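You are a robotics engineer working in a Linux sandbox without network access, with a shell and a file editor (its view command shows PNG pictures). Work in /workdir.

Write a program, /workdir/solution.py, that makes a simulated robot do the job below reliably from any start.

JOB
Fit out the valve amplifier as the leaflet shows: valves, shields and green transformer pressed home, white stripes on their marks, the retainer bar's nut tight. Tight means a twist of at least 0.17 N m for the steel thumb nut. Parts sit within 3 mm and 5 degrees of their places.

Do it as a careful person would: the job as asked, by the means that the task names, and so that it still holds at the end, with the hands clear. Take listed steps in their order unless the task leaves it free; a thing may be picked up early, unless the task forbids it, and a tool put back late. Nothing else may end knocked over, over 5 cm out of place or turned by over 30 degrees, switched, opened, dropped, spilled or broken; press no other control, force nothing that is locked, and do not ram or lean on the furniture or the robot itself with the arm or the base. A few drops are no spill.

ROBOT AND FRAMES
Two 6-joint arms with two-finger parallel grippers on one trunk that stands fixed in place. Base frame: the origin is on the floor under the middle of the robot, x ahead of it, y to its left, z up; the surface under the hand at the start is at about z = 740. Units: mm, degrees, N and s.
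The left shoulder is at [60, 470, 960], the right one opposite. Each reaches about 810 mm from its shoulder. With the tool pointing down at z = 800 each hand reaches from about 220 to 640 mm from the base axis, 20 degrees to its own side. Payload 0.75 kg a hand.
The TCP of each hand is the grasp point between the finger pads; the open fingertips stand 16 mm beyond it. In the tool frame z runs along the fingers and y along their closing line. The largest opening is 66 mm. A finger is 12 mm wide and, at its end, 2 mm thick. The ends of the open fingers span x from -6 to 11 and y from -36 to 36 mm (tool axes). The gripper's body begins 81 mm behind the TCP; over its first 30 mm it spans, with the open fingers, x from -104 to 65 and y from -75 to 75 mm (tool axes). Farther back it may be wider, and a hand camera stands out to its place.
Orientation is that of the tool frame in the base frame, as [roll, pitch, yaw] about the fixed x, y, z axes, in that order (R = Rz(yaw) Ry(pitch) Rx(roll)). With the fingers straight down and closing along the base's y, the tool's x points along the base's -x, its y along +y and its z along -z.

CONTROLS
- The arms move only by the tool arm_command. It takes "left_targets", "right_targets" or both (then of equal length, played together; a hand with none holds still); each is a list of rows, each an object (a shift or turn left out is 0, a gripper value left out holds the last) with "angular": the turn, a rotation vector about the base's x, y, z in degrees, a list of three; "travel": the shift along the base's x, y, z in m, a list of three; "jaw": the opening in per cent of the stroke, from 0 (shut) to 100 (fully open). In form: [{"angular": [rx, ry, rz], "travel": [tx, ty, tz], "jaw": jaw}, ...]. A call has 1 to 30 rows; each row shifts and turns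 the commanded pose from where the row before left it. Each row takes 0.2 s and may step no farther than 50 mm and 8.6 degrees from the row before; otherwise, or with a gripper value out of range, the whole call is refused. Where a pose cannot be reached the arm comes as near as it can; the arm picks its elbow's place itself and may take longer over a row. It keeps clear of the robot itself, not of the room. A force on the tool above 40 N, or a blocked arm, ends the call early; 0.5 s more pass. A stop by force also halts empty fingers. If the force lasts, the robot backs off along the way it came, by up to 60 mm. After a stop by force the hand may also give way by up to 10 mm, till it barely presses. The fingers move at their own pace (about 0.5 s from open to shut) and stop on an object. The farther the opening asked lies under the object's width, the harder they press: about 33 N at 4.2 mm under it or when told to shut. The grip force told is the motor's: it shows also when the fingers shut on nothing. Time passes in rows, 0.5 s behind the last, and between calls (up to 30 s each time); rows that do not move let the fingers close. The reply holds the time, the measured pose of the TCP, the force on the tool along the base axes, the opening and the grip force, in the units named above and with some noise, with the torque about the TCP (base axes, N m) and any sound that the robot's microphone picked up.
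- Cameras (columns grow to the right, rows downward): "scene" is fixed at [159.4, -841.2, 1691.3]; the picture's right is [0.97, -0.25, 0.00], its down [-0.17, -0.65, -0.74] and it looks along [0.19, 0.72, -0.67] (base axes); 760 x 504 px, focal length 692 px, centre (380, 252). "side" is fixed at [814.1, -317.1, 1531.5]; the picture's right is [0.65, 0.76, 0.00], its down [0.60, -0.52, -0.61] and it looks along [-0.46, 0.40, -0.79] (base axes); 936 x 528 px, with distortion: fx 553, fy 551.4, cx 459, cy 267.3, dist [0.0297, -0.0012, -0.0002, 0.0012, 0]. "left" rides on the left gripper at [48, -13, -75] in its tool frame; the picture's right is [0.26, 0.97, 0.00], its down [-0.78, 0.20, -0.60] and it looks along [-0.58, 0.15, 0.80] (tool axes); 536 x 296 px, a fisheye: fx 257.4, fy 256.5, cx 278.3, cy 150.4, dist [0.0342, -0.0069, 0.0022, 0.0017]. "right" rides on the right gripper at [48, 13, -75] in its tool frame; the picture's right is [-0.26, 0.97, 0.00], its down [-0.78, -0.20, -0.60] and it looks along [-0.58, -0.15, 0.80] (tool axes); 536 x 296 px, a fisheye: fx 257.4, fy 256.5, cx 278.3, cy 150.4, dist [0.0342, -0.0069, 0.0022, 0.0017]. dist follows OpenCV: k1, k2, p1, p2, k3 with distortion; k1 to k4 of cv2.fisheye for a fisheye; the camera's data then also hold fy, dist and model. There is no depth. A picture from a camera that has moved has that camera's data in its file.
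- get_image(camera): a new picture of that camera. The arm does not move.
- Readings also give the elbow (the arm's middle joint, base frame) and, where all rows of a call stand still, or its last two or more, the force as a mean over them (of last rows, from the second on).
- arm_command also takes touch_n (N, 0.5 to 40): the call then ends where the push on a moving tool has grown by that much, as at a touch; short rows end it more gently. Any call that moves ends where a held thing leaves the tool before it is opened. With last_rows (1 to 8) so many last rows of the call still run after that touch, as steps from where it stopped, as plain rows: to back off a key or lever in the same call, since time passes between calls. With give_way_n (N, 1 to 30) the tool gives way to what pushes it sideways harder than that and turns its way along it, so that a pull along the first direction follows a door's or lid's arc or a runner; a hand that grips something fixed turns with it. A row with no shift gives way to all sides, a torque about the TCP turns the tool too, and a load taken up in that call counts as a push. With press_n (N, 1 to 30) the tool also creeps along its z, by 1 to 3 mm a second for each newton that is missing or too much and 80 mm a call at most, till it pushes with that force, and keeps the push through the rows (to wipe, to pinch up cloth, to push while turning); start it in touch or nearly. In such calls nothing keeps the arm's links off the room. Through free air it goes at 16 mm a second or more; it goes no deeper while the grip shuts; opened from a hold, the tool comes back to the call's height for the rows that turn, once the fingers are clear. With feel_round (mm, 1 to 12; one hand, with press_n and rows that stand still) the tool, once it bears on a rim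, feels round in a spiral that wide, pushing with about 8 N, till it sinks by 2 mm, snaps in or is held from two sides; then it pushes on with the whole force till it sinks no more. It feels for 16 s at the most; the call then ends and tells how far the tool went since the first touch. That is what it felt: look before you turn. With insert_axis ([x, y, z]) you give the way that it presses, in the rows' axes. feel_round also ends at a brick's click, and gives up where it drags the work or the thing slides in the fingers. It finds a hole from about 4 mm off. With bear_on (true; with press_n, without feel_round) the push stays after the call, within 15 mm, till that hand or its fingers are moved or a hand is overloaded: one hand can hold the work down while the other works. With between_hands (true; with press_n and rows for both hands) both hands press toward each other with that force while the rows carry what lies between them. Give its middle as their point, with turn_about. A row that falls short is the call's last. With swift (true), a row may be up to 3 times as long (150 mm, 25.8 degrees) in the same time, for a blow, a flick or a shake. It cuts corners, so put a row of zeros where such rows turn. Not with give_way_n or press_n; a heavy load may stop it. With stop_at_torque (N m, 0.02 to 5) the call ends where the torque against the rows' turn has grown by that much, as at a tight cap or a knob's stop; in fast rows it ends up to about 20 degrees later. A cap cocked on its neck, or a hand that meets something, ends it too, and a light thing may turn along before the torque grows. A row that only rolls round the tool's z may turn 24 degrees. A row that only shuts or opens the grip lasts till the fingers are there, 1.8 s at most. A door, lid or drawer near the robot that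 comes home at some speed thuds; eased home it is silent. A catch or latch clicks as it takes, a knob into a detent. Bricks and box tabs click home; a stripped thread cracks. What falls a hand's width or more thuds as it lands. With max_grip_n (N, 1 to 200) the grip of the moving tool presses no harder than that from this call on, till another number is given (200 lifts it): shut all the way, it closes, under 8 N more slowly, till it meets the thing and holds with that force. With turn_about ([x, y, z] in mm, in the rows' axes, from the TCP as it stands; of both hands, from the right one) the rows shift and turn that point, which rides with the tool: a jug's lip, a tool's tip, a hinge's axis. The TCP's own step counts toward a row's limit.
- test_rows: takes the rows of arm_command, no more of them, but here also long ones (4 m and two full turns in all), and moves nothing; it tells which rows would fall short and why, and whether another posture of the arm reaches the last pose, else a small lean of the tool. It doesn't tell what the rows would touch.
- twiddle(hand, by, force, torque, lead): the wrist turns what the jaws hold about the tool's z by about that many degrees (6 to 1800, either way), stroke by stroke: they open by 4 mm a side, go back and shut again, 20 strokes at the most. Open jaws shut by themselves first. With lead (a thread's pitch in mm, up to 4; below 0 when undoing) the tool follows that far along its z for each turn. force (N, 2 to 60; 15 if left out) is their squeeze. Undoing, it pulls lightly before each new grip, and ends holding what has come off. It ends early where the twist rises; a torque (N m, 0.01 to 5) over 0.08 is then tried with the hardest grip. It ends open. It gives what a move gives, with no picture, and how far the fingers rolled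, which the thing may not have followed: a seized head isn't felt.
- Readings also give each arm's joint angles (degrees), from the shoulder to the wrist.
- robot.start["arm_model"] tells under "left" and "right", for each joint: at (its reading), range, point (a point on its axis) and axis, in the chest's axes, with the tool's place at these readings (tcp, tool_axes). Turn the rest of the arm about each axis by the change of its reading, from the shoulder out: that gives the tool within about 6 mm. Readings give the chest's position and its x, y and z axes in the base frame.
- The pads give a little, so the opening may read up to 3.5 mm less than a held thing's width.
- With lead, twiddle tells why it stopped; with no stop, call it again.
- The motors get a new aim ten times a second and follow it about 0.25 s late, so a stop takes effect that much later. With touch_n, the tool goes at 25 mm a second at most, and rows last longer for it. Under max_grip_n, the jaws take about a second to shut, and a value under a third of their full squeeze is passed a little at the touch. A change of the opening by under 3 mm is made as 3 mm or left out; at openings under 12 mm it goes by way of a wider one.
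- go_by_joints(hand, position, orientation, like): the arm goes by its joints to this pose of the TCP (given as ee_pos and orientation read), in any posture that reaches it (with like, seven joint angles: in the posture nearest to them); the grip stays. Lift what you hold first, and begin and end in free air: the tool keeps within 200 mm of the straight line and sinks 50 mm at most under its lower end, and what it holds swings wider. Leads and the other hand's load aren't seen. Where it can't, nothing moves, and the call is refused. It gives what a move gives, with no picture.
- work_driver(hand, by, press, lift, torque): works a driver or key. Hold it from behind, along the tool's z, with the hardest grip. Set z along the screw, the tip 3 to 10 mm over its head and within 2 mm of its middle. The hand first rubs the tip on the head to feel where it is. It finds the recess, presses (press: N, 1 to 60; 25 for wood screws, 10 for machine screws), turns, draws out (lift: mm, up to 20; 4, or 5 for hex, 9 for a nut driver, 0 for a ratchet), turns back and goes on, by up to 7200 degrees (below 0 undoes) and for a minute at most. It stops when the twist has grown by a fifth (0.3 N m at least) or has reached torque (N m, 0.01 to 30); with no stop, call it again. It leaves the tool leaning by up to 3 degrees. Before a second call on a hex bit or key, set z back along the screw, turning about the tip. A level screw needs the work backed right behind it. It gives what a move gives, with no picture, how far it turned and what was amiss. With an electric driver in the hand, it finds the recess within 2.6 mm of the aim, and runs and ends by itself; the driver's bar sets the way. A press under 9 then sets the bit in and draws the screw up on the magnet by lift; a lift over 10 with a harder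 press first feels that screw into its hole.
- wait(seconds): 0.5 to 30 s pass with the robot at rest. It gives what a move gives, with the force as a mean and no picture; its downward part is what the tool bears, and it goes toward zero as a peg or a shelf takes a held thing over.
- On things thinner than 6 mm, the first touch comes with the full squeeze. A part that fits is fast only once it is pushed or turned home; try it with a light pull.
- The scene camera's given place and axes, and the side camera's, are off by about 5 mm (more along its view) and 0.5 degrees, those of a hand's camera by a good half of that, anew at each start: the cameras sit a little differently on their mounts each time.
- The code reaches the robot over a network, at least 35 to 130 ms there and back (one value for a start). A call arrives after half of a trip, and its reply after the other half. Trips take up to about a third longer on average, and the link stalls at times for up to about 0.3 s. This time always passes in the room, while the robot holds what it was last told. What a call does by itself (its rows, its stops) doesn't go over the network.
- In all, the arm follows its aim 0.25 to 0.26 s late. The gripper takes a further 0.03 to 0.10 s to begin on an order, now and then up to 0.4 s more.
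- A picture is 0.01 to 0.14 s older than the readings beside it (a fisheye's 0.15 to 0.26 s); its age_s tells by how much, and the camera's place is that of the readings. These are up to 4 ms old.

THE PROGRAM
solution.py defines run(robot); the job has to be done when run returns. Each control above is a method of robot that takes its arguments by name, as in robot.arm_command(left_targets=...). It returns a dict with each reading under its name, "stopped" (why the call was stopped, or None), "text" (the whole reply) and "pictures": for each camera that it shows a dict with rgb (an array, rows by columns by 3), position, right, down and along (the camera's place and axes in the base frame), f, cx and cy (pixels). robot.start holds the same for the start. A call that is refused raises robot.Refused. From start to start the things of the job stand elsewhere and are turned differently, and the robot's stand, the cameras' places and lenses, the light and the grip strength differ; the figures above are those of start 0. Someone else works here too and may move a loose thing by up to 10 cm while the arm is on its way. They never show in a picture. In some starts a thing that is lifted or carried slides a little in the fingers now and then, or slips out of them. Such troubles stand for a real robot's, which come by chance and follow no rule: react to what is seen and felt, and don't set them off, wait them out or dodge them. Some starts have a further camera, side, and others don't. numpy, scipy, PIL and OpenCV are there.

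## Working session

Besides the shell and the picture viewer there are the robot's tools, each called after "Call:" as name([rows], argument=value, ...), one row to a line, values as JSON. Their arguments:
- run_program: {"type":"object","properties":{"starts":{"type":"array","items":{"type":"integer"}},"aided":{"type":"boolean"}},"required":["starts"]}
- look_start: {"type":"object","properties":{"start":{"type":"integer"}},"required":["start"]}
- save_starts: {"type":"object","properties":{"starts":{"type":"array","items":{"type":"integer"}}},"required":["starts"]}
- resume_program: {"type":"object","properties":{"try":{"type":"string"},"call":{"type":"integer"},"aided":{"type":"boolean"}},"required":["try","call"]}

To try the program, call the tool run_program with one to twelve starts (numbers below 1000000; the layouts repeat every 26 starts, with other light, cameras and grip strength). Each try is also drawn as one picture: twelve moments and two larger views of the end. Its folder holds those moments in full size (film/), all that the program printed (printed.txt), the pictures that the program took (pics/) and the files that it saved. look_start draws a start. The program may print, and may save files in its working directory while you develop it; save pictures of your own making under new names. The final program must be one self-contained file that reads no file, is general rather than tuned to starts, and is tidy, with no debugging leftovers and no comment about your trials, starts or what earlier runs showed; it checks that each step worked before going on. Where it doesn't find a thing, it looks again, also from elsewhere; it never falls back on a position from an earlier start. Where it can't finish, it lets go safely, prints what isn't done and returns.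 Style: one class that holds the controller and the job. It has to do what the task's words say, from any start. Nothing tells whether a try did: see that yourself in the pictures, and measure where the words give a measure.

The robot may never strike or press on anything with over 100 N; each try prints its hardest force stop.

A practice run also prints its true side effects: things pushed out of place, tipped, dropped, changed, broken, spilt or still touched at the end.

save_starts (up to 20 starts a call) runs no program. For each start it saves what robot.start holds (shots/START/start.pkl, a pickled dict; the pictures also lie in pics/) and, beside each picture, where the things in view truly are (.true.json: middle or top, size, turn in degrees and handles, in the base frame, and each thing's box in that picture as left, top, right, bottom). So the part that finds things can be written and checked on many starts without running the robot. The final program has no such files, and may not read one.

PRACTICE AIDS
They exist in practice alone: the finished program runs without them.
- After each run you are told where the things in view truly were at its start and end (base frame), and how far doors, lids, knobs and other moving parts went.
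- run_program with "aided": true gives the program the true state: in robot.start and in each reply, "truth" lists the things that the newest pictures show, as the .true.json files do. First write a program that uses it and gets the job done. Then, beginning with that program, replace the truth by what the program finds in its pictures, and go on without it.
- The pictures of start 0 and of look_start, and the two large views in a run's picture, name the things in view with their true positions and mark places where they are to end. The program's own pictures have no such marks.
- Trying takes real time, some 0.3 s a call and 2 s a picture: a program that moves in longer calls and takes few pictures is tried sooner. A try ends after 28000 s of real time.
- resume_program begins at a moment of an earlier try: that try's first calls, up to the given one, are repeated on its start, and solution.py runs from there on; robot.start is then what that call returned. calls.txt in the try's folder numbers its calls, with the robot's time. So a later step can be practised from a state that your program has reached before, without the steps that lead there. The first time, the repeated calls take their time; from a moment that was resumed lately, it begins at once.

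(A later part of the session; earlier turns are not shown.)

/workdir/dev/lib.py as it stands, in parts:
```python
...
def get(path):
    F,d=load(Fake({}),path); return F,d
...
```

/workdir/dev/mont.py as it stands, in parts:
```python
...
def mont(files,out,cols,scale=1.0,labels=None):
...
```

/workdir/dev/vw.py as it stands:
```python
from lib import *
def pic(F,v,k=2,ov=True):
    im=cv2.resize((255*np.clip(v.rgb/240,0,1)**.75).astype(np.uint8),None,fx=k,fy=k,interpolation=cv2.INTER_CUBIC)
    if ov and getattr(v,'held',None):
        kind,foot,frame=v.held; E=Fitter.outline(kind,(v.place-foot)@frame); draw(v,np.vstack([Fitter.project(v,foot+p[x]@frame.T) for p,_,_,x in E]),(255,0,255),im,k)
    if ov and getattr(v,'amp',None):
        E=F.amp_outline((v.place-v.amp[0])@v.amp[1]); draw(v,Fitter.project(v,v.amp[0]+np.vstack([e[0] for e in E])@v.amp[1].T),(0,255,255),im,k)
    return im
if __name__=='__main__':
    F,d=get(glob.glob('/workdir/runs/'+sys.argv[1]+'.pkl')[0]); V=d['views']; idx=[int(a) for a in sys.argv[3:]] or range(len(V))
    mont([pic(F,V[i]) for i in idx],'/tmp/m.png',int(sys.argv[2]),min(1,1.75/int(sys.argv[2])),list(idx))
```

```bash
cd /workdir; cat src/35_parts.py src/40_survey.py
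```

```text
    # ---------------------------------------------------------------- finding the parts

    @staticmethod
    def outline(kind, eye):
        """For each piece of a thing seen from `eye`: outline points, the ways along and out, and which are exposed."""
        ahead = unit(LOOKS[kind][0][0].mean(0) - eye)
        aside = unit(np.cross(ahead, (0.01, 0.02, 1.0)))
        basis = np.column_stack([aside, np.cross(ahead, aside)])

        def flat(points):
            return (100.0 * (points - eye) @ basis / ((points - eye) @ ahead)[:, None]).astype(np.float32)

        hulls = [points[cv2.convexHull(flat(points), returnPoints=False)[:, 0]] for points, *_ in LOOKS[kind]]
        edges = []
        for hull, (_, name, count, _) in zip(hulls, LOOKS[kind]):
            loop = np.vstack([hull, hull[:1]])
            run = np.append(0.0, np.cumsum(np.linalg.norm(np.diff(flat(loop), axis=0), axis=1)))
            stops = (np.arange(count) + 0.5) * run[-1] / count
            points = np.column_stack([np.interp(stops, run, column) for column in loop.T])
            along = unit(np.diff(loop, axis=0))[np.searchsorted(run, stops) - 1]
            across = unit(np.cross(along, points - eye))
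            across *= np.sign(np.sum(across * (points - hull.mean(0)), axis=1))[:, None]
            exposed = np.full(count, np.ptp(hull[:, 2]) > 0.1 or unit(eye - hull.mean(0))[2] > 0.25)
            for other, look in zip(hulls, LOOKS[kind]):
                if other is not hull and (look[1] == name == "-light" or look is LOOKS[kind][0] and look[1] == "edge" and name != "-edge"):
                    exposed &= [cv2.pointPolygonTest(flat(other), spot, True) < 0.0 for spot in flat(points + 1.5 * across).tolist()]
            edges.append((points, along, across, exposed))
        return edges

    def showing(self, views, point):
        """The views that have a point near enough and within their open area."""
        return [view for view in views if np.linalg.norm(view.place - point) < 480.0 and self.sample(self.layer(view, "open"), self.project(view, point[None]))[0] > 0.99]

    def consensus(self, views, name, points, share=0.5):
        """A quantile of what the views show of a layer at each point; infinite where none sees it."""
        values = np.full((len(views),) + points.shape[:-1], np.inf, np.float32)
        for row, view in zip(values, views):
            pixels = self.project(view, points)
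            seen = (self.sample(self.layer(view, "open"), pixels) > 0.99) & (np.linalg.norm(points - view.place, axis=-1) < 480.0)
            row[seen] = self.sample(self.layer(view, name), pixels[seen])
        values.sort(0)
        ranks = np.rint(share * np.maximum(np.isfinite(values).sum(0) - 1, 0)).astype(int)
        return np.take_along_axis(values, ranks[None], 0)[0]

    def match(self, views, kind, feet, frames, grain, solids):
        """How clearly the outline of a thing shows in the views at each of these poses."""
        middle = UP * np.vstack([look[0] for look in LOOKS[kind]])[:, 2].max() / 2
        slopes = np.arange(-85.0, 90.0, 10.0) if kind not in ("bar", "rack") else np.full(18, 89.0)
        if kind not in self.outlines:
            self.outlines[kind] = [self.outline(kind, middle + 300.0 * spin(1, -slope)[:, 0]) for slope in slopes]
        middles = feet + frames @ middle
        total, weight = np.zeros(len(feet)), np.full(len(feet), 0.5)
        for view in views:
            far = np.linalg.norm(middles - view.place, axis=1)
            seen = np.flatnonzero((self.sample(self.layer(view, "open"), self.project(view, middles)) > 0.99) & (far < 480.0))
            seen = seen[self.in_sight(view.place, middles[seen], solids)]
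            eyes = unit(np.einsum("ni,nij->nj", view.place - middles[seen], frames[seen]))
            bins = np.minimum(np.degrees(np.arcsin(eyes[:, 2])) // 10 + 9, 17).astype(int)
            facing = frames[seen] @ spin(2, bearing(eyes) * (slopes[0] < 0))
            score, count = np.zeros(len(seen)), np.zeros(len(seen))
            for index, (_, name, _, _) in enumerate(LOOKS[kind]):
                points, _, across, exposed = (np.array(column)[:, ::2] for column in zip(*(edges[index] for edges in self.outlines[kind])))
                pairs = np.concatenate([points - grain * across, points + grain * across], 1)[bins]
                pixels = self.project(view, feet[seen, None] + pairs @ np.swapaxes(facing, 1, 2))
                step = self.step(view, name, *np.split(pixels, 2, 1)) - 0.05 * (name == "any")
                usable = exposed[bins] & np.logical_and(*np.split(self.sample(self.layer(view, "open"), pixels) > 0.99, 2, 1))
                score += np.sum(np.clip(step / 0.3, -1.0, 1.0) * usable, axis=1)
                count += usable.sum(1)
            trust = (300.0 / far[seen]) ** 2 / 25.0
            total[seen] += trust * score
            weight[seen] += trust * count
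        return total / weight

    def fit(self, views, kind, foot, frame, spread, reaches=(5, 3, 2), pivot=0.0, solids=None, basis=np.eye(3)):
        """Fits a thing's pose to its edges, from a guess that may be off by `spread` (shifts along a basis, turns about a pivot)."""
        centre, pieces = foot + frame @ (pivot * UP if np.ndim(pivot) == 0 else pivot), np.eye(len(LOOKS[kind]))

        def posed(values):
            turn = twist(basis @ values[3:6])
            return centre + basis @ values[:3] + turn @ (foot - centre), turn @ frame

        values, spread = np.zeros(6 + len(pieces)), np.append(spread, np.full(len(pieces), 0.5))
        for reach in reaches:
            place, axes = posed(values)
            tracks, swells, expected = [], [], 0
            for view in views:
                scale = view.focal[0] / np.linalg.norm(place + axes @ LOOKS[kind][0][0].mean(0) - view.place)
                for (points, along, across, exposed), (_, name, _, slack), piece in zip(self.outline(kind, (view.place - place) @ axes), LOOKS[kind], pieces):
                    spots, weight = place + points @ axes.T, 1.0 / np.hypot(1.0, 2.0 * slack * scale)
                    found, normals, clear, shown = self.trace(view, spots, (along @ axes.T, across @ axes.T), name, 0.035, reach + round(slack * scale))
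                    if solids is not None:
                        exposed = exposed & self.in_sight(view.place, spots, solids)
                    if kind in STRIPES:
                        exposed = exposed & ((np.abs(bearing(points)) > 40.0) | (np.abs(along[:, 2]) < 0.7))
                    use = clear & exposed
                    expected += np.sum(shown & exposed)
                    tracks.append((view, points[use], found[use], weight * normals[use]))
                    swells.append(np.tile(weight * scale * piece, (use.sum(), 1)))
            swells = np.vstack(swells)
            values, _, misses = self.adjust(lambda values: self.edge_misses(tracks, *posed(values)) + swells @ values[6:],
                                            values, 0.0 * values, spread / 2.0, 0.25 * reach, 2)
        foot, frame = posed(values)
        share = np.sum(np.abs(misses) < 1.0) / max(expected, 20)
        score = self.match(views, kind, foot[None], frame[None], 2.0 if len(views) > 2 else 1.5, () if solids is None else solids)[0] + share / 2
        return Record(foot=foot, frame=frame, share=share, score=score, change=values)

    @staticmethod
    def grid(xs, ys, height):
        return np.stack([*np.meshgrid(xs, ys, indexing="ij"), np.full((len(xs), len(ys)), height)], -1)

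    def find_bench(self, views):
        """Finds the bay between the two tapes, the bench's front edge and the foot of the leaflet."""
        xs, ys = np.arange(200.0, 800.0, 3.0), self.amp[0][1] + np.arange(-480.0, 400.0, 2.0)
        light = np.minimum(self.consensus(views, "light", self.grid(xs, ys, TABLE)), 2.0)
        ridge = np.clip(light - np.maximum(np.roll(light, 6, 1), np.roll(light, -6, 1)), 0.0, 0.2)[(xs > 290) & (xs < 650)].mean(0)
        pairs = np.interp(ys - BAY_HALF, ys, ridge) + np.interp(ys + BAY_HALF, ys, ridge)
        self.middle = ys[np.argmax(pairs * (np.abs(ys - self.amp[0][1]) < 170.0))]
        bay = light[:, np.abs(ys - self.middle) < 170.0]
        self.front = xs[np.argmax(np.mean(np.abs(bay - 1.0) < 0.22, axis=1) > 0.5)]
        paper = (np.mean(bay > 1.15, axis=1) > 0.3) & (xs > 600.0)
        self.back = xs[paper.argmax()] - 4.0 if paper.any() else 740.0

    def home_in(self, views, kind, foot, frame, step, count, solids):
        """The best match among the poses a few steps aside of this one; the nearer ones are preferred a little."""
        tell, steps = TELLTALES[kind][0], step * np.arange(-count, count + 1.0)
        turns = np.arange(-15.0, 16.0, 5.0) if frame[2, 2] < 0.7 else np.arange(-4.0, 5.0, 2.0) if kind == "bar" else np.zeros(1)
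        frames = np.tile(spin(2, turns) @ frame, (len(steps) ** 2, 1, 1))
        shifts = np.repeat(self.grid(steps, steps, 0.0).reshape(-1, 3), len(turns), axis=0)
        feet = foot + shifts + tell * (frame[:, 2] - frames[:, :, 2])
        best = np.argmax(self.match(views, kind, feet, frames, max(step, 2.0), solids) - 0.006 * np.linalg.norm(shifts, axis=1))
        return feet[best], frames[best]

    def cap_signs(self, views, foot, frame, solids):
        """Evidence that a lying small valve has its cap where this pose has it: that end is the darker one."""
        patch = self.grid(np.linspace(17.5, 22.0, 4), np.linspace(-5.0, 5.0, 5), 0.0).reshape(-1, 3) @ spin(2, bearing(frame[:, 2])).T
        middle, total = foot + SMALL_MIDDLE * frame[:, 2], 0.0
        for view in views:
            shades = []
            for points in (middle + patch, middle - patch):
                pixels = self.project(view, points)
                seen = (self.sample(self.layer(view, "open"), pixels) > 0.99) & self.in_sight(view.place, points, solids)
                shades += [np.log(np.median(self.sample(self.layer(view, "light"), pixels[seen])) + 0.1)] if seen.mean() > 0.6 else []
            trust = (1.0 - (unit(middle - view.place) @ frame[:, 2]) ** 2) ** 3 * min(200.0 / np.linalg.norm(middle - view.place), 1.5)
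            total += trust * np.clip(shades[1] - shades[0], -0.4, 0.4) if len(shades) == 2 else 0.0
        return total

    def refine(self, views, kind, foot, frame, step, count, spread, solids, sense=0.0):
        """A thing's pose and score from a guess that may be some steps off.

        One that lies is also tried end for end; `sense` is the evidence so far that it lies the guessed way round."""
        guesses, fits, lying = [(foot, frame, sense)], [], frame[2, 2] < 0.7
        if lying:
            guesses.append((foot + (2.0 * SMALL_MIDDLE if kind == "small" else SHAPES[kind].height + 5.0) * frame[:, 2], spin(2, 180.0) @ frame, -sense))
        for *guess, sense in guesses:
            fit = self.fit(views, kind, *self.home_in(views, kind, *guess, step, count, solids), spread, (3, 2), TELLTALES[kind][0], solids)
            fit.sense = sense + (self.cap_signs(views, fit.foot, fit.frame, solids) if lying and kind == "small" else 0.0)
            fits.append(fit)
        best = max(fits, key=lambda fit: fit.score + fit.sense)
        best.sense = best.sense + best.score - np.mean([fit.score + fit.sense for fit in fits])
        return best

    def new_part(self, kind, foot, frame, score, sense=0.0):
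        part = Record(kind=kind, score=score, sense=sense, seat=None, home=None, others=None, doubt=GUESS, looked=np.zeros(360), moves=0, misses=0, tried=[], turned=0.0)
        part.foot, part.frame, part.inside, part.gripped = foot, frame, (foot, frame), (foot, frame)
        part.solid = self.solid_of(kind, foot, frame) if kind in SHAPES else None
        return part

    def candidates(self, views, kind, xs, ys, lying, solids):
        """The best few poses of a kind of thing over a patch of the bench, standing or lying."""
        tell, name, least, grain = TELLTALES[kind]
        if lying:
            levels, frames = [TABLE + SHAPES[kind].radius], spin(2, np.arange(0.0, 360.0, 20.0)) @ spin(1, 90.0)
        else:
            levels = [TABLE + tell + lift for lift in ([0.0] if kind in ("shield", "nut", "rack") else [0.0, 12.5])]
            frames = spin(2, np.arange(0.0, 180.0, 6.0) if kind in ("bar", "rack") else np.zeros(1))
        step = grain * (1.5 if lying else 1.0)
        cells = np.array([self.grid(np.arange(*xs, step), np.arange(*ys, step), level) for level in levels])
        values = np.nan_to_num(self.consensus(views, name.lstrip("-"), cells), posinf=float(name[0] == "-"))
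        if name[0] == "-":
            values = np.minimum(ndimage.grey_closing(values, (1, 13, 13)), 1.0 if kind in ("small", "large") else 1.3) - values
        elif kind in ("bar", "rack"):
            values = ndimage.uniform_filter(values, (1, 7, 7))
        cells = cells[(values > least) & (np.minimum(self.distance(cells, solids), self.beside(cells)) > (6.0 if lying else 0.0))]
        frames = np.tile(frames, (len(cells), 1, 1))
        cells = np.repeat(cells, len(frames) // max(len(cells), 1), axis=0)
        feet = cells - tell * frames[:, :, 2]
        scores, found = self.match(views, kind, feet, frames, grain, solids), []
        while len(found) < 3 + 2 * COUNTS.get(kind, 0) and scores.max(initial=0.0) > 0.12:
            best = scores.argmax()
            scores[np.hypot(*(cells - cells[best]).T[:2]) < 6.0 * grain] = 0.0
            how = (4, (3, 3, 2, 2, 2, 5)) if lying else (2, (8, 8, 8, 0.2, 0.2, 8))
            fit = self.refine(self.showing(views, cells[best]), kind, feet[best], frames[best], step / 2.5, *how, solids)
            found.append(self.new_part(kind, fit.foot, fit.frame, fit.score, fit.sense))
        return found

    def find_parts(self, views, xs, ys):
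        """Adds the parts that are still unaccounted for, as far as they show on this patch of the bench."""
        for kind in ("bar", "green", "large", "shield", "small", "nut"):
            missing = COUNTS[kind] - sum(part.kind == kind for part in self.parts)
            if not missing:
                continue
            solids = self.solids()
            found = self.candidates(views, kind, xs, ys, False, solids)
            if kind == "small" or kind in ("green", "large") and sum(part.score > 0.9 for part in found) < missing:
                found += self.candidates(views, kind, xs, ys, True, solids)
            for part in sorted(found, key=lambda part: -part.score):
                axis = part.foot + np.linspace(0.45, 0.9, 5)[:, None] * SHAPES[kind].height * part.frame[:, 2]
                apart = self.distance(axis, [solid for solid in self.solids() if solid[6] > TABLE + 13.5]).min() > min(SHAPES[kind].radius, 12.0) - (8.0 if self.lies(part) else 4.0)
                if missing and apart and part.score > (0.7 if kind == "nut" else 0.55):
                    self.parts.append(part)
                    missing -= 1
            for view in views:
                view.layers = {name: view.layers[name] for name in ("open", "grey") if name in view.layers}

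    def find_fixtures(self, views):
        """Finds the rack, and how high the things of the neighbouring bays stand."""
        racks = self.candidates(views, "rack", (self.front + 50.0, self.back - 50.0), (self.middle - 220.0, self.middle + 220.0), False, self.amp_solids())
        for rack in sorted((rack for rack in racks if rack.score > 0.55), key=lambda rack: -rack.score)[:1]:
            self.fixtures.append(np.array([*rack.foot[:2], bearing(rack.frame[:, 0]), 105.0, 55.0, 0.0, TABLE + 22.0]))
        xs, ys, zs = (FIELD_LOW[axis] + FIELD_STEP * np.arange(FIELD_SIZE[axis]) for axis in range(3))
        beside = np.abs(np.abs(ys - self.middle) - BAY_HALF - 110.0) < 90.0
        taken = np.zeros(FIELD_SIZE, bool)
        taken[:, beside, 0] = ((xs > self.front + 10.0) & (xs < self.back))[:, None]
        for level in np.flatnonzero(zs < TABLE + 110.0)[1:]:
            cells = self.grid(xs, ys[beside], zs[level])[taken[:, beside, level - 1]]
            stays = np.zeros(taken[:, beside, level].shape, bool)
            stays[taken[:, beside, level - 1]] = self.consensus(views, "vivid", cells, 0.2) > 0.3
            taken[:, beside, level] = ndimage.binary_opening(stays, np.ones((3, 3)))
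        taken[..., 0] = False
        self.field = (ndimage.distance_transform_edt(~taken) * FIELD_STEP - FIELD_STEP / 2).astype(np.float32)

    def beside(self, points):
        """From each point to the things of the neighbouring bays."""
        cells = np.clip(np.rint((points - FIELD_LOW) / FIELD_STEP), 0, np.array(FIELD_SIZE) - 1).astype(np.int16)
        return self.field[cells[..., 0], cells[..., 1], cells[..., 2]]

    def stripe_signs(self, views, kind, foot, frame, solids):
        """For each degree round a keyed part's own axes: how much it looks like the stripe, and how well it is seen."""
        angles = np.arange(360.0)
        total, weight = np.zeros(360), np.zeros(360)
        for view in views:
            for radii, heights, flank, square in STRIPES[kind]:
                points = foot + (np.array(radii)[..., None] * compass(angles)[:, None] + np.array(heights)[..., None] * UP) @ frame.T
                normals = (compass(angles) if np.ndim(heights) else np.tile(UP, (360, 1))) @ frame.T
                pixels, middles = self.project(view, points), points.mean(1)
                facing = np.sum(normals * unit((view.place - middles) @ (np.eye(3) - np.ndim(heights) * np.outer(frame[:, 2], frame[:, 2]))), axis=1)
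                shade = self.sample(self.layer(view, "white" if kind == "large" else "green"), pixels) * (1.0 if kind == "large" else -1.0)
                inside = ndimage.uniform_filter1d(shade, 7, axis=0, mode="wrap")
                ridge = np.quantile(inside - np.maximum(np.roll(shade, flank, 0), np.roll(shade, -flank, 0)), 0.35, axis=1)
                width = np.linalg.norm(np.roll(pixels, 6, 0) - np.roll(pixels, -6, 0), axis=2).mean(1)
                seen = (self.sample(self.layer(view, "open"), pixels).min(1) > 0.99) & (facing > square) & self.in_sight(view.place, middles, solids, 2.5)
                trust = seen * np.clip(width / 6.0 - 0.25, 0.0, 1.0) * np.clip(np.linalg.norm(pixels[:, 0] - pixels[:, -1], axis=1) / 12.0, 0.0, 1.0)
                total += trust * np.clip(ridge, -0.05, 0.3)
                weight += trust
        return total, weight

    # ---------------------------------------------------------------- the survey

    def park(self, arm):
        self.follow(arm, self.swing(arm, self.joints_for(arm, np.array([370.0, -430.0 * arm.sign, 1080.0]), attitude(0.0, 10.0))))

    def viewpoint(self, arm, target, heading, lean, distance, off=20.0):
        """Joint angles from which the camera has the target above the fingers, leaning no more than needed."""
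        outward = bearing(target - arm.shoulder)
        for share in np.linspace(0.0, 1.0, 21):
            axes = attitude(heading + share * wrap(outward - heading), lean + share * (45.0 - lean))
            place = target - axes @ (distance * spin(1, -off)[:, 2] + (48.0, 0.0, -75.0))
            place[2] = max(place[2], 950.0)
            if self.inverse(arm, place, axes)[1] < 565.0:
                return self.joints_for(arm, place, axes)
        return None

    def visit(self, arm, target, *how):
        joints = self.viewpoint(arm, np.array(target, float), *how)
        if joints is None:
            return []
        self.follow(arm, self.swing(arm, joints), rest=2)
        return [self.look(arm)]

    def sweep(self, arm, turn=0.0):
        """Views of this arm's half of the bench."""
        views = []
        for row, (y, heading) in enumerate(((215.0, 15.0), (90.0, 40.0), (-35.0, 20.0))):
            for x in (290.0, 400.0, 510.0, 630.0)[::-1 if row % 2 else 1]:
                views += self.visit(arm, (x, -y * arm.sign, TABLE), (heading + turn) * arm.sign, -12.0, 310.0)
        return views

    def circle_round(self, arm, target, aside=0.0):
        """Views of one place from four sides."""
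        outward, views = bearing(target - arm.shoulder), []
        for turn, lean, distance in ((55, -10, 270), (15, 35, 240), (-35, 25, 250), (-60, -10, 270)):
            views += self.visit(arm, target, outward - (turn + aside) * arm.sign, lean, distance, 24.0)
        return views

    def sure_sightings(self, views):
        """The sightings of the amplifier, one for each view, that leave no doubt."""
        sightings = []
        for view in views:
            self.place_view(view)
            guess = self.search_amp([view], bearing(self.amp[1][:, 0]) + np.arange(-8.0, 9.0, 4.0))
            sightings.append(self.sight_amp([view], guess, (10, 3), (6, 3, 2, 1.5)))
            view.layers.clear()
        return [sighting for sighting in sightings if sighting.share > 0.75 and sighting.count > 100]

    def look_over(self, arm):
        """Views of the bench and round the amplifier, till this arm has sighted it often enough."""
        views = self.sweep(arm)
        for view in views[::4]:
            self.sight_fingers(view)
        self.amp = self.amp if self.sightings else self.search_amp(views)
        sure = self.sure_sightings(views)
        for aside in (0.0, 18.0, -18.0):
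            self.amp = min((one.amp for one in sure), key=lambda amp: sum(np.linalg.norm(other.amp[0] - amp[0]) for other in sure), default=self.amp)
            more = self.circle_round(arm, np.append(self.amp[0][:2], DECK), aside)
            views, sure = views + more, sure + self.sure_sightings(more)
            if len(sure) >= 6:
                break
            self.amp = self.search_amp(more or views)
        for sighting in sure:
            if np.linalg.norm(sighting.amp[0] - np.median([other.amp[0] for other in sure], axis=0)) < 45.0:
                self.add_sighting(sighting)
        self.park(arm)
        return views

    def survey(self):
        """Looks the bench over with both hands, finds the amplifier and calibrates the arms on it."""
        self.park(self.arms["right"])
        views = [view for arm in self.arms.values() for view in self.look_over(arm)]
        if not self.sightings:
            raise Trouble("the amplifier was not found")
        self.calibrate()
        self.calibrate()
        for view in views:
            self.place_view(view)
        return views

    def follow_amp(self, views):
        """Finds the amplifier again, in case it has been moved, and with it the parts that sit in it."""
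        views = sorted(views, key=lambda view: np.linalg.norm(self.project(view, self.amp[0]) - (view.centre[0], 90.0)))[:10]
        best = max((self.sight_amp(views, guess, (10, 3), (7, 4, 2, 1.5)) for guess in (self.amp, self.search_amp(views))), key=lambda found: found.share)
        if best.share > 0.45 and np.linalg.norm(best.amp[0] - self.amp[0]) + np.linalg.norm(untwist(best.amp[1] @ self.amp[1].T)) > 4.0:
            old, self.amp = self.amp, (np.append(best.amp[0][:2], DECK), spin(2, bearing(best.amp[1][:, 0])))
            turn = self.amp[1] @ old[1].T
            for part in self.parts:
                if part.seat:
                    self.put_at(part, self.amp[0] + turn @ (part.foot - old[0]), turn @ part.frame)

    def find_loose(self, views):
        """Adds the missing parts that these views show, and reads their stripes; a part that stands high may hide the nut."""
        known = len(self.parts)
        self.find_parts(views, (self.front + 5.0, self.back - 10.0), (self.middle - 290.0, self.middle + 290.0))
        for part in self.parts[known:]:
            self.read_stripe(part, self.showing(views, part.foot + TELLTALES[part.kind][0] * part.frame[:, 2]))
        for part in sorted(self.loose(), key=lambda part: -part.foot[2]):
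            perched = part.kind != "bar" and not self.lies(part) and part.foot[2] > TABLE + 9.0 and self.distance(part.foot[None], self.fixtures)[0] > 0.0
            if perched and not any(other.kind == "nut" for other in self.parts):
                self.parts.append(self.new_part("nut", np.append(part.foot[:2], TABLE), np.eye(3), 0.0))

    def look_again(self):
        """Looks the bench over anew, each time from other sides, for what has moved or is missing."""
        views, self.rounds = [], self.rounds + 1
        for arm in self.arms.values():
            self.retire(arm)
        for arm in (arm for arm in self.arms.values() if not arm.holds):
            self.set_jaw(arm, STROKE)
            views += self.sweep(arm, (0.0, -25.0, 25.0)[self.rounds % 3])
            for place in self.lost:
                views += self.circle_round(arm, np.append(place[:2], TABLE + 20.0))
            self.park(arm)
        self.lost = []
        self.follow_amp(views)
        for part in self.loose():
            near = self.showing(views, part.foot + TELLTALES[part.kind][0] * part.frame[:, 2])
            if all(part is not arm.holds for arm in self.arms.values()) and len(near) > 2 and not self.confirm(part, near, 3):
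                self.parts = [other for other in self.parts if other is not part]
        self.find_loose(views)
```

```bash
cd /workdir/dev; export PYTHONPATH=$PYTHONPATH:.; python3 vw.py 054_start93/m7 2 0 1 2 3; cat tr5.py t45.py
```

```text
from lib import *
import re
run=sys.argv[1]; a,b=int(sys.argv[2]),int(sys.argv[3])
D=[(n,int(c)) for n,c in re.findall(r'dump (\S+) call (\d+)',open(f'/workdir/runs/{run}/printed.txt').read())]
name=next(n for n,c in D if c>=b); F,d=get(f'/workdir/runs/{run}/{name}.pkl'); print(name)
V=[v for v in d['views']]; ins=None; amp=None
imgs=[e for e in d['log'] if e[1]=='get_image']
for (n,_,kw,r),v in zip(imgs,V):
    if n<=a and getattr(v,'held',None): ins=((v.held[1]-v.tool[0])@v.tool[1], v.tool[1].T@v.held[2]); tag=v.tag
    if n<=a and getattr(v,'amp',None): amp=v.amp
print('view',tag); f=lambda v,n=1:' '.join(f'%6.{n}f'%x for x in v)
for n,name,kw,r in d['log']:
    if n>b or n<a: continue
    if name=='get_image':
        T=r.get('truth') or []; print(n,'image',[(t['name'][:7],t['centre'],t['tilt']) for t in T if t['centre'][2]>815 and 'ampl' not in t['name']]); continue
    side='left' if 'left_targets' in kw else 'right'; arm=F.arms[side]
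    F.take_readings(r); P,A=F.tool_pose(arm); rows=kw.get(arm.side+'_targets',[]); foot=P+A@ins[0]
    q=min([s for v in SOCKETS.values() for s in v]+[POST],key=lambda s:np.linalg.norm(F.on_amp(*s,DECK,amp)[:2]-foot[:2])); R=spin(2,bearing(A[:,1])-90)
    rel=(foot-F.on_amp(*q,RIM,amp))@R; up=(A@ins[1])[:,2]-amp[1][:,2]
    print(n,side[0],'%2d'%len(rows),'cmd',f(sum(np.array(x['travel'])*1000 for x in rows)@R),'| foot',f(rel),'tilt',f(np.degrees(up@R)[:2]),'| Fz %5.1f'%r[side+'_force'][2],'| tq/k',f(tq_of(F,arm)/STIFFNESS,2),'gap',arm.gap,*[l for l in r['text'].split('\n') if 'heard' in l], (r['stopped'] or '')[:30])
from lib import *
import re
run=sys.argv[1]; a,b=int(sys.argv[2]),int(sys.argv[3])
D=[(n,int(c)) for n,c in re.findall(r'dump (\S+) call (\d+)',open(f'/workdir/runs/{run}/printed.txt').read())]
name=next(n for n,c in D if c>=b); F,d=get(f'/workdir/runs/{run}/{name}.pkl')
for n,name,kw,r in d['log']:
    if n>b or n<a or name!='arm_command': continue
    side='left' if 'left_targets' in kw else 'right'; arm=F.arms[side]; F.take_readings(r); rows=kw[side+'_targets']
    P,A=F.tool_pose(arm)
    print(n,side[0],'%2d'%len(rows),'cmd',fmt(sum(np.array(x['travel'])*1000 for x in rows)),fmt(sum(np.array(x.get('angular',[0,0,0])) for x in rows)),'pad',fmt(P+A@PAD),'j',fmt(arm.joints),'F',fmt(r[side+'_force']),'mean',r.get(side+'_mean force'),'T',fmt(r[side+'_torque'],2),'tq/k',fmt(tq_of(F,arm)/STIFFNESS,2),'gap',arm.gap,(r['stopped'] or '')[:60],*[l[:200] for l in r['text'].split('\n') if 'heard' in l or 'short' in l or 'posture' in l])
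```

View /tmp/m.png

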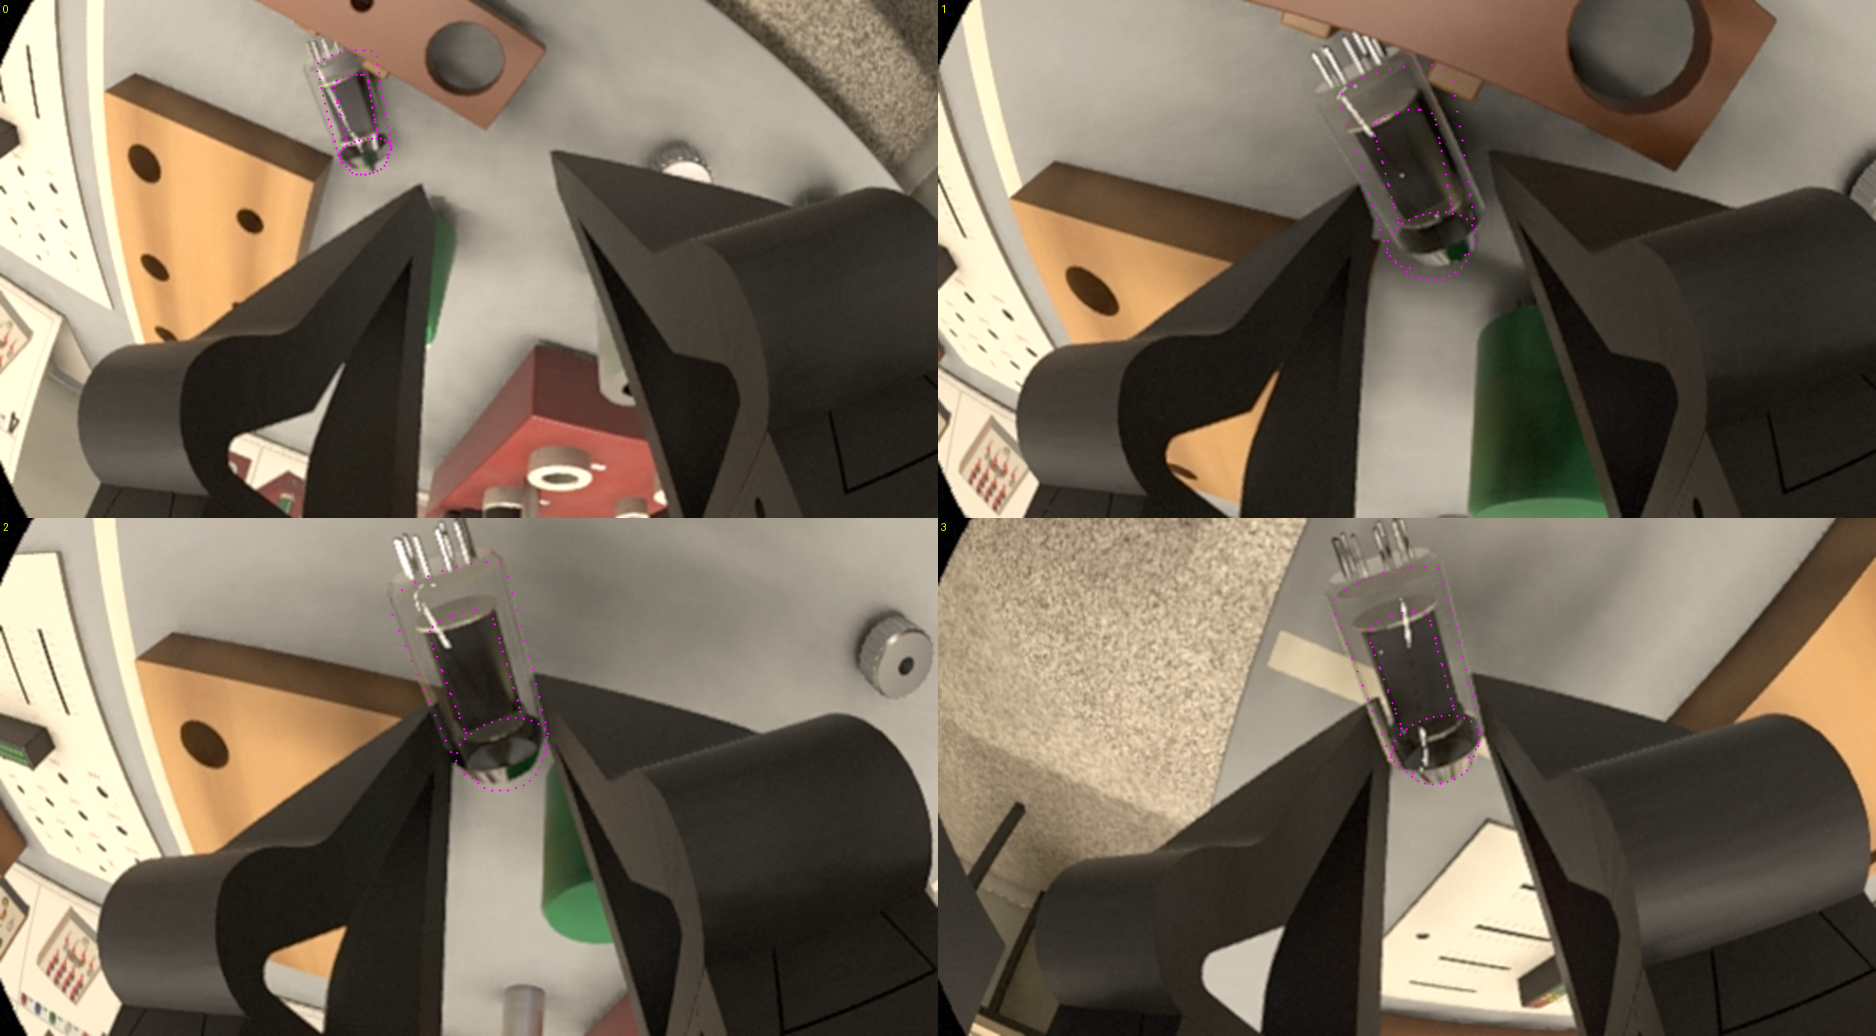

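```bash
cd /workdir/dev; export PYTHONPATH=$PYTHONPATH:.; python3 t45.py 054_start93 310 321 | cut -c1-250; cat t43.py; ls ../runs/054_start93/film; cat ../runs/054_start93/calls.txt | sed -n 312,322p
```

```text
310 l 14 cmd [-190.1,386.3,50.6] [7.6,25.,32.] pad [367.8,428.5,1074.5] j [9.3,-15.2,102.9,-3.2,80.8,6.8] F [10.9,-3.2,3.8] mean None T [0.05,-0.32,0.03] tq/k [-0.14,-0.85,0.22,0.17,0.38,-0.05] gap 44.4 
311 r 15 cmd [-18.5,256.3,-260.3] [-10.1,5.1,39.7] pad [346.4,-175.,822.] j [48.6,22.4,106.,-7.7,49.2,12.5] F [1.5,1.5,5.4] mean [2.03, 1.21, 5.03] T [-0.26,0.3,-0.1] tq/k [0.06,0.63,0.21,-0.17,-0.49,-0.12] gap 28.6 
313 r  9 cmd [41.1,-44.9,-38.3] [-0.6,1.2,-13.4] pad [384.9,-216.6,783.9] j [40.5,28.1,105.4,-7.9,45.8,18.3] F [2.4,1.9,5.1] mean None T [-0.22,0.3,-0.05] tq/k [0.04,0.63,0.23,-0.09,-0.46,-0.03] gap 28.6 
314 r  5 cmd [1.5,-0.3,-14.9] [-0.1,-0.1,0.1] pad [384.9,-216.3,769.2] j [40.5,30.,105.5,-8.2,43.7,18.6] F [2.7,3.1,4.5] mean [2.54, 2.42, 4.8] T [-0.25,0.29,-0.07] tq/k [-0.07,0.54,0.24,-0.08,-0.48,-0.06] gap 28.6 
315 r  5 cmd [1.,-1.,-12.3] [-0.2,-0.1,-0.1] pad [385.3,-217.7,755.7] j [40.3,31.9,105.5,-8.4,42.,18.6] F [-0.4,0.6,5.9] mean [0.23, 0.69, 4.85] T [-0.2,0.29,-0.06] tq/k [-0.09,0.8,0.14,-0.11,-0.44,-0.05] gap 28.6 
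317 r  2 cmd [2.5,-1.6,-2.8] [0.2,-0.2,-0.4] pad [387.3,-220.2,753.1] j [40.,32.3,105.5,-8.8,41.7,19.] F [-0.8,-0.8,5.3] mean None T [-0.21,0.29,-0.09] tq/k [0.05,0.7,0.08,-0.14,-0.45,-0.11] gap 28.6 
318 r  2 cmd [-0.4,3.1,0.] [0.3,-0.3,0.4] pad [387.3,-218.6,752.5] j [40.1,32.3,105.6,-8.8,41.2,19.4] F [-3.,-3.3,4.6] mean None T [-0.13,0.22,-0.07] tq/k [0.13,0.63,-0.05,-0.13,-0.31,-0.09] gap 28.6 
319 r  3 cmd [0.,0.,0.] [0.,0.,0.] pad [388.4,-217.6,752.3] j [40.2,32.3,105.6,-9.1,40.8,19.5] F [2.2,2.1,6.1] mean [1.24, 0.5, 5.83] T [-0.38,0.45,-0.15] tq/k [0.03,0.74,0.22,-0.19,-0.75,-0.18] gap 19.6  heard: thud, thud, thud, thud
320 r  5 cmd [5.1,5.1,51.4] [1.5,-1.5,0.5] pad [387.8,-218.3,787.1] j [40.1,27.7,105.2,-7.9,46.,17.7] F [-1.9,-1.5,-8.7] mean None T [0.22,-0.31,0.06] tq/k [-0.04,-1.2,-0.34,0.11,0.47,0.05] gap 19.6 
from lib import *
import re
# track true places of all loose things through a run; report changes
for run in sys.argv[1:]:
    T=open(f'/workdir/runs/{run}/printed.txt').read(); last={}
    for name in re.findall(r'dump (m\d+) call',T):
        d=pickle.load(open(f'/workdir/runs/{run}/{name}.pkl','rb'))
        for n,nm,kw,r in d['log']:
            for t in r.get('truth') or []:
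                if t['name'] in ('retainer bar','valve amplifier','valve rack','wooden rest','steel thumb nut'):
                    v=(t['centre'],t['yaw']); o=last.get(t['name'])
                    if o and (np.linalg.norm(np.subtract(v[0],o[0][0]))>1.5 or abs(wrap(v[1]-o[0][1]))>1.5) and (t['centre'][2]<765 or 'ampl' in t['name']): print(run,name,o[1],n,t['name'],o[0],v)
                    if not o or np.linalg.norm(np.subtract(v[0],o[0][0]))>1.5 or abs(wrap(v[1]-o[0][1]))>1.5: last[t['name']]=(v,n)
                    else: last[t['name']]=(o[0],n)
00_0s.png
01_34s.png
02_70s.png
03_161s.png
04_226s.png
05_336s.png
06_517s.png
07_735s.png
08_953s.png
09_1114s.png
10_1303s.png
11_1467s.png
312 573.8 s get_image
313 576.2 s arm_command
314 577.8 s arm_command
315 579.3 s arm_command
316 579.4 s get_image
317 580.4 s arm_command
318 581.4 s arm_command
319 582.8 s arm_command
320 584.3 s arm_command
321 584.4 s get_image
322 589.0 s arm_command
```

```bash
cd /workdir; awk '/#237 next_move/,/#519 /' runs/054_start103/printed.txt | grep -v "settle\|touch_down\|aim_over" | cut -c1-190 | grep -v "sight_again\|small valve" | head -90
```

```text
  #237 next_move(0) ==== green (80.0, -41.0): green at [438.,-226.,752.] right merit 10.5 lean 15 head 82 h 42 aside None t 359
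  #240 confirm(0) v1 score 1.03 moved [-1.8,1.5,-0.] z 751.8 tilt [-0.3,0.3]
  #246 confirm(0) v2 score 1.05 moved [0.3,0.1,0.8] z 752.6 tilt [-0.4,0.4]
  #246 read_stripe(0) doubt 1.4 dir -158.0 true (-157.0, 0)
  #250 inspect(1) v3 share 0.63/0.63 change [0.1,0.7,-0.6,0.3,-0.] gap 31.7
   STOPPED 251 stopped in row 11 (right hand): the held thing left the tool; the commanded pose is now th
  advance raised: the right arm was stopped: stopped in row 11 (right hand): the held thing left the tool; the commanded pose is now the measured one
green transformer: the right arm was stopped: stopped in row 11 (right hand): the held thing left the tool; the commanded pose is now the measured one
  inspect raised: the green transformer slipped out of the fingers
green transformer: the green transformer slipped out of the fingers
dump m5 call 254 t 382.5
  #326 confirm(0) v28 score 0.95 moved [0.6,-0.4,-0.6] z 749.8 tilt [0.,-0.9]
  #326 confirm(0) v31 score 1.16 moved [-0.1,0.4,-0.1] z 740.2 tilt [0.2,-0.3]
  #326 confirm(0) v31 score 1.13 moved [-0.1,-0.6,1.1] z 741.6 tilt [0.1,0.5]
  #326 confirm(0) v31 score 1.08 moved [-0.3,-0.6,0.9] z 741.1 tilt [-0.1,0.4]
  #326 confirm(0) v31 score 0.93 moved [0.2,0.5,-0.] z 740.0 tilt [0.,-0.5]
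  #326 confirm(0) v28 score 0.76 moved [0.2,-0.1,1.] z 737.7 tilt [0.3,-0.5]
  #326 confirm(0) v31 score 1.10 moved [0.3,0.1,-0.7] z 740.6 tilt [0.1,0.]
  #326 read_stripe(0) doubt 45.0 dir 84.4 true (175.0, 90)
  #326 look_again(72) bar[366.,-175.,750.]0.95 shield[387.,-12.,740.]1.16 shield[348.,105.,742.]1.13 shield[375.,160.,741.]1.08 small[319.,-109.,740.]0.93 small[326.,-186.,738.]0.76 nut[381.
  #326 next_move(0) ==== green (80.0, -41.0): small at [319.,-109.,740.] right merit 11.1 lean 15 head -13 h 27 aside [329.,50.,740.] t 468
  #329 confirm(0) v32 score 1.00 moved [-1.3,-2.2,-0.] z 740.0 tilt [0.2,-0.2]
  #335 confirm(0) v33 score 0.90 moved [0.3,-0.6,-0.6] z 739.4 tilt [0.1,0.]
  #340 inspect(1) v34 share 0.71/0.71 change [0.,-0.2,0.8,-1.2,0.1] gap 19.4
  #342 inspect(1) v35 share 0.64/0.68 change [0.1,0.6,-0.2,-1.,-0.] gap 19.4
  #351 advance(97) state vaam:822/-95 lava:840/-95 lava:840/-96 smva:824
dump m6 call 351 t 512.4
  #351 next_move(0) ==== green (80.0, -41.0): green at [425.,-63.,758.] left merit 3.2 lean -40 head -5 h 54 aside [329.,-90.,740.] t 512
  #356 confirm(0) v0 score 1.30 moved [-69.5,3.9,-1.4] z 756.5 tilt [57.2,-1.9]
  advance raised: a green transformer lies the other way round
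green transformer: a green transformer lies the other way round
dump m7 call 357 t 531.0
  #357 next_move(0) ==== small (-26.0, -41.0): small at [331.,53.,738.] left merit 10.3 lean 15 head 48 h 35 aside None t 531
  #360 confirm(0) v0 score 0.90 moved [-2.1,-0.4,2.4] z 740.0 tilt [0.,-0.1]
  #366 confirm(0) v1 score 1.05 moved [-0.,0.,0.3] z 740.3 tilt [0.,0.]
  #369 inspect(1) v2 share 0.75/0.75 change [0.2,0.4,0.5,0.3,-0.1] gap 19.5
  #371 inspect(1) v3 share 0.78/0.80 change [0.2,0.,1.2,-0.1,0.] gap 19.5
  #373 inspect(1) v4 share 0.78/0.81 change [0.2,-0.2,1.3,-0.6,-0.] gap 19.5
  #384 seek(5) True [-0.8,1.7,-1.1]
  #387 land(13) True [-1.5,-0.6,-3.1]
   HEARD 393 ['heard: snap']
  #393 press(4) True [0.4,0.5,-1.3] turn 15.3 from 15.3
  #396 advance(39) state vaam:822/-95 lava:840/-95 lava:840/-96 smva:824 smva:824
dump m8 call 396 t 584.6
  #396 next_move(0) ==== small (-78.0, -41.0): small at [326.,-186.,738.] left merit 8.0 lean 45 head -62 h 43 aside None t 585
  #399 confirm(0) v0 score 0.85 moved [-1.5,2.6,2.2] z 739.9 tilt [0.2,-0.5]
  #406 confirm(0) v1 score 0.62 moved [1.6,2.2,-1.4] z 738.5 tilt [-0.1,-0.9]
  #410 inspect(1) v2 share 0.66/0.60 change [0.2,0.,0.3,0.5,-0.] gap 19.5
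  #412 inspect(1) v3 share 0.73/0.73 change [0.1,-0.1,0.1,0.,-0.] gap 19.4
  #414 inspect(1) v4 share 0.68/0.68 change [0.1,-0.3,-0.5,0.3,-0.] gap 19.4
  #423 land(8) True [-1.3,-0.7,-4.9]
   HEARD 429 ['heard: snap']
  #429 press(4) True [0.8,-1.2,-1.5] turn 94.0 from 94.7
  #432 advance(36) state vaam:822/-95 lava:840/-95 lava:840/-96 smva:824 smva:824 smva:824
dump m9 call 432 t 633.1
  #432 next_move(0) ==== green (80.0, -41.0): shield at [387.,-12.,740.] right merit 10.4 lean 15 head 66 h 58 aside [329.,50.,740.] t 633
  #437 confirm(0) v0 score 1.24 moved [0.8,0.6,-0.2] z 740.0 tilt [0.4,-0.2]
  #443 confirm(0) v1 score 1.08 moved [-0.2,-0.1,-0.6] z 739.4 tilt [0.6,-0.]
  #446 inspect(1) v2 share 0.71/0.71 change [-0.1,0.7,0.5,-0.3,0.2] gap 27.2
  #448 inspect(1) v3 share 0.86/0.86 change [-0.1,0.5,-0.2,-0.3,0.1] gap 27.2
  #456 advance(24) state vaam:822/-95 lava:840/-95 lava:840/-96 smva:824 smva:824 smva:824
dump m10 call 456 t 678.1
  #456 next_move(0) ==== green (80.0, -41.0): green at [355.,-59.,757.] right merit 6.2 lean 90 head -2 h 30 aside [329.,21.,756.] t 678
  #459 confirm(0) v0 score 1.29 moved [-3.1,0.6,1.3] z 757.8 tilt [57.,-5.2]
  #465 confirm(0) v1 score 1.19 moved [0.,-0.3,-0.] z 757.8 tilt [57.1,-4.9]
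  #465 read_stripe(0) doubt 45.0 dir -96.5 true (175.0, 90)
  #468 inspect(1) v2 share 0.63/0.63 change [0.1,-0.9,0.,-0.5,-0.] gap 31.7
  #470 inspect(1) v3 share 0.78/0.86 change [0.1,-1.9,1.1,-0.5,0.] gap 31.7
  #477 advance(21) state vaam:822/-95 lava:840/-95 lava:840/-96 smva:824 smva:824 smva:824
dump m11 call 477 t 712.9
  #477 next_move(0) ==== green (80.0, -41.0): green at [330.,22.,757.] right merit 5.5 lean 60 head -90 h 42 aside None t 713
  #480 confirm(0) v0 score 1.30 moved [4.9,-0.2,-0.7] z 756.1 tilt [-0.6,-57.3]
  #485 confirm(0) v1 score 1.38 moved [-0.2,-0.1,0.3] z 756.4 tilt [-0.3,-57.3]
  #485 read_stripe(0) doubt 0.9 dir 8.6 true (90.0, 90)
  #488 inspect(1) v2 share 0.74/0.74 change [0.1,-2.1,-1.,0.8,-0.] gap 31.7
  #490 inspect(1) v3 share 0.62/0.50 change [-0.,-0.1,-0.8,-0.1,-0.] gap 31.7
  #492 inspect(1) v4 share 0.78/0.47 change [0.1,0.,-0.5,0.3,-0.] gap 31.7
  #503 land(8) True [-0.3,-2.7,-8.8]
  #504 swivel(1) -8.5 turn 0.1 off [1.,0.8,-0.4] Tz 0.38
  #514 press(8) False [2.,1.4,-8.2] turn -0.1 from 0.1
  advance raised: the green transformer did not snap in
green transformer: the green transformer did not snap in
dump m12 call 517 t 767.5
  #517 lookout(0) green right score 1.07
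```

```bash
cd /workdir/dev; export PYTHONPATH=$PYTHONPATH:.; cat > /tmp/v1.py <<'EOF'
from vw import *
ims=[]
for n,idx in (('m7',[0]),('m11',[0,1,3]),('m12',[0,1])):
    F,d=get(f'/workdir/runs/054_start103/{n}.pkl'); ims+=[pic(F,d['views'][i]) for i in idx]
mont(ims,'/tmp/m.png',2,.85,list(range(len(ims))))
EOF
python3 /tmp/v1.py; cat ../src/20_see.py | sed -n 1,110p
```

```text
    # ---------------------------------------------------------------- pictures

    def look(self, arm):
        return self.make_view(arm, self.robot.get_image(camera=arm.side)["pictures"][arm.side])

    def make_view(self, arm, picture):
        left, _, right = np.linalg.svd(np.array([picture[key] for key in ("right", "down", "along")], float).T)
        place, axes = self.forward(arm, arm.joints)[:2]
        view = Record(arm=arm, joints=arm.joints.copy(), gap=arm.gap, rgb=picture["rgb"], layers={},
                      mount=((np.array(picture["position"], float) - place) @ axes, axes.T @ left @ right),
                      focal=np.array([picture["f"], picture.get("fy", picture["f"])]),
                      centre=np.array([picture["cx"], picture["cy"]]) - 0.5, lens=np.array(picture["dist"], float))
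        arm.mount, arm.view = arm.mount or view.mount, view
        self.place_view(view)
        return view

    @staticmethod
    def mounted(arm, mount=None):
        """Place and axes of a hand's camera in its tool frame."""
        place, axes = mount or arm.mount
        return place + axes @ arm.error[9:12], axes @ twist(arm.error[12:15])

    def place_view(self, view):
        view.tool = self.tool_pose(view.arm, view.joints)
        place, axes = self.mounted(view.arm, view.mount)
        view.place, view.axes = view.tool[0] + view.tool[1] @ place, view.tool[1] @ axes

    @staticmethod
    def project(view, points, pose=None):
        place, axes = pose or (view.place, view.axes)
        seen = ((points - place).reshape(-1, 3) @ axes).reshape(np.broadcast_shapes(np.shape(points), np.shape(place)))
        off_axis = np.hypot(seen[..., 0], seen[..., 1]) + 1e-9
        angle = np.arctan2(off_axis, seen[..., 2])
        square, k = np.minimum(angle * angle, 2.0), view.lens
        bent = angle * (1 + square * (k[0] + square * (k[1] + square * (k[2] + square * k[3]))))
        return seen[..., :2] * (bent / off_axis)[..., None] * view.focal + view.centre

    @staticmethod
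    def rays(view, pixels):
        flat = (np.asarray(pixels, float) - view.centre) / view.focal
        angle = bent = np.linalg.norm(flat, axis=-1) + 1e-12
        for _ in range(6):
            square, k = angle * angle, view.lens
            angle = bent / (1 + square * (k[0] + square * (k[1] + square * (k[2] + square * k[3]))))
        return np.concatenate([flat * (np.sin(angle) / bent)[..., None], np.cos(angle)[..., None]], -1) @ view.axes.T

    def on_level(self, view, pixels, height):
        rays = self.rays(view, pixels)
        return view.place + rays * ((height - view.place[2]) / np.minimum(rays[..., 2:], -0.05))

    @staticmethod
    def sample(image, pixels):
        """Reads a picture between its pixels; outside of it all is zero."""
        flat = np.clip(pixels, -9.0, 9999.0).astype(np.float32).reshape(-1, 2)
        padded = np.concatenate([flat, np.zeros((-len(flat) % 512 or 512, 2), np.float32)]).reshape(-1, 512, 2)
        values = cv2.remap(image, padded, None, cv2.INTER_LINEAR).reshape((-1,) + image.shape[2:])
        return values[:len(flat)].reshape(pixels.shape[:-1] + image.shape[2:])

    @staticmethod
    def finger_points(gap, sections=FINGER_SECTIONS):
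        """Corners of both fingers' cross sections in the tool frame."""
        one = np.array([[x, gap / 2 + y, z] for z, x0, x1, y0, y1 in sections for x in (x0, x1) for y in (y0, y1)])
        return one, one * (1, -1, 1)

    def open_area(self, view):
        """One where the picture shows the room, zero on the fingers and outside of the lens."""
        mask = np.ones(view.rgb.shape[:2], np.uint8)
        for finger in self.finger_points(view.gap):
            corners = self.project(view, finger, self.mounted(view.arm, view.mount))
            for first in range(0, len(corners) - 4, 4):
                cv2.fillConvexPoly(mask, cv2.convexHull(np.rint(corners[first:first + 8]).astype(np.int32)), 0)
        rows, columns = np.indices(mask.shape)
        mask[np.hypot(columns - view.centre[0], rows - view.centre[1]) > 1.04 * view.focal[0]] = 0
        return cv2.erode(mask, np.ones((5, 5), np.uint8), borderValue=0).astype(np.float32)

    def layer(self, view, name):
        """A picture's colour measures, with the table's grey taken as white of brightness one."""
        if name not in view.layers:
            if name == "open":
                value = self.open_area(view)
            elif name == "grey":
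                value = self.table_colour(view)
            else:
                colour = cv2.GaussianBlur(view.rgb / self.layer(view, "grey"), (0, 0), 0.6)
                red, green, blue = cv2.split(colour)
                total = red + green + blue + 0.15
                value = {"light": lambda: total / 3.15,
                         "any": lambda: np.sqrt(colour + 0.05),
                         "edge": lambda: self.edge_ways(np.sqrt(colour + 0.05)),
                         "vivid": lambda: 3.0 * np.ptp(colour, axis=2) / total + np.maximum(0.6 - total / 3.15, 0.0),
                         "white": lambda: np.minimum(np.minimum(red, green), blue),
                         "red": lambda: 3.0 * (red - green - 1.5 * np.maximum(green - blue, 0.0)) / total,
                         "green": lambda: 3.0 * (green - red - np.maximum(blue - 0.8 * green, 0.0)) / total,
                         "warm": lambda: 3.0 * (red - blue) / total}[name]()
            view.layers[name] = value
        return view.layers[name]

    @staticmethod
    def edge_ways(colour):
        """Which way the edges face at each pixel, faint ones too, as cosine and sine of twice their angle."""
        slopes = cv2.Sobel(colour, -1, 1, 0, scale=0.125) + 1j * cv2.Sobel(colour, -1, 0, 1, scale=0.125)
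        ways = np.sum(slopes ** 2, axis=2) / (np.sum(np.abs(slopes) ** 2, axis=2) + 0.03 ** 2)
        return cv2.GaussianBlur(np.dstack([ways.real, ways.imag]).astype(np.float32), (0, 0), 1.2)

    def step(self, view, name, inner, outer):
        """By how much a layer falls from pixels inside of an outline to pixels outside of it."""
        image, sign = self.layer(view, name.lstrip("-")), -1.0 if name[0] == "-" else 1.0
        if "edge" in name:
            ways, (x, y) = self.sample(image, (inner + outer) / 2), np.moveaxis(unit(outer - inner), -1, 0)
            return sign * (ways[..., 0] * (x * x - y * y) / 2 + ways[..., 1] * x * y)
```

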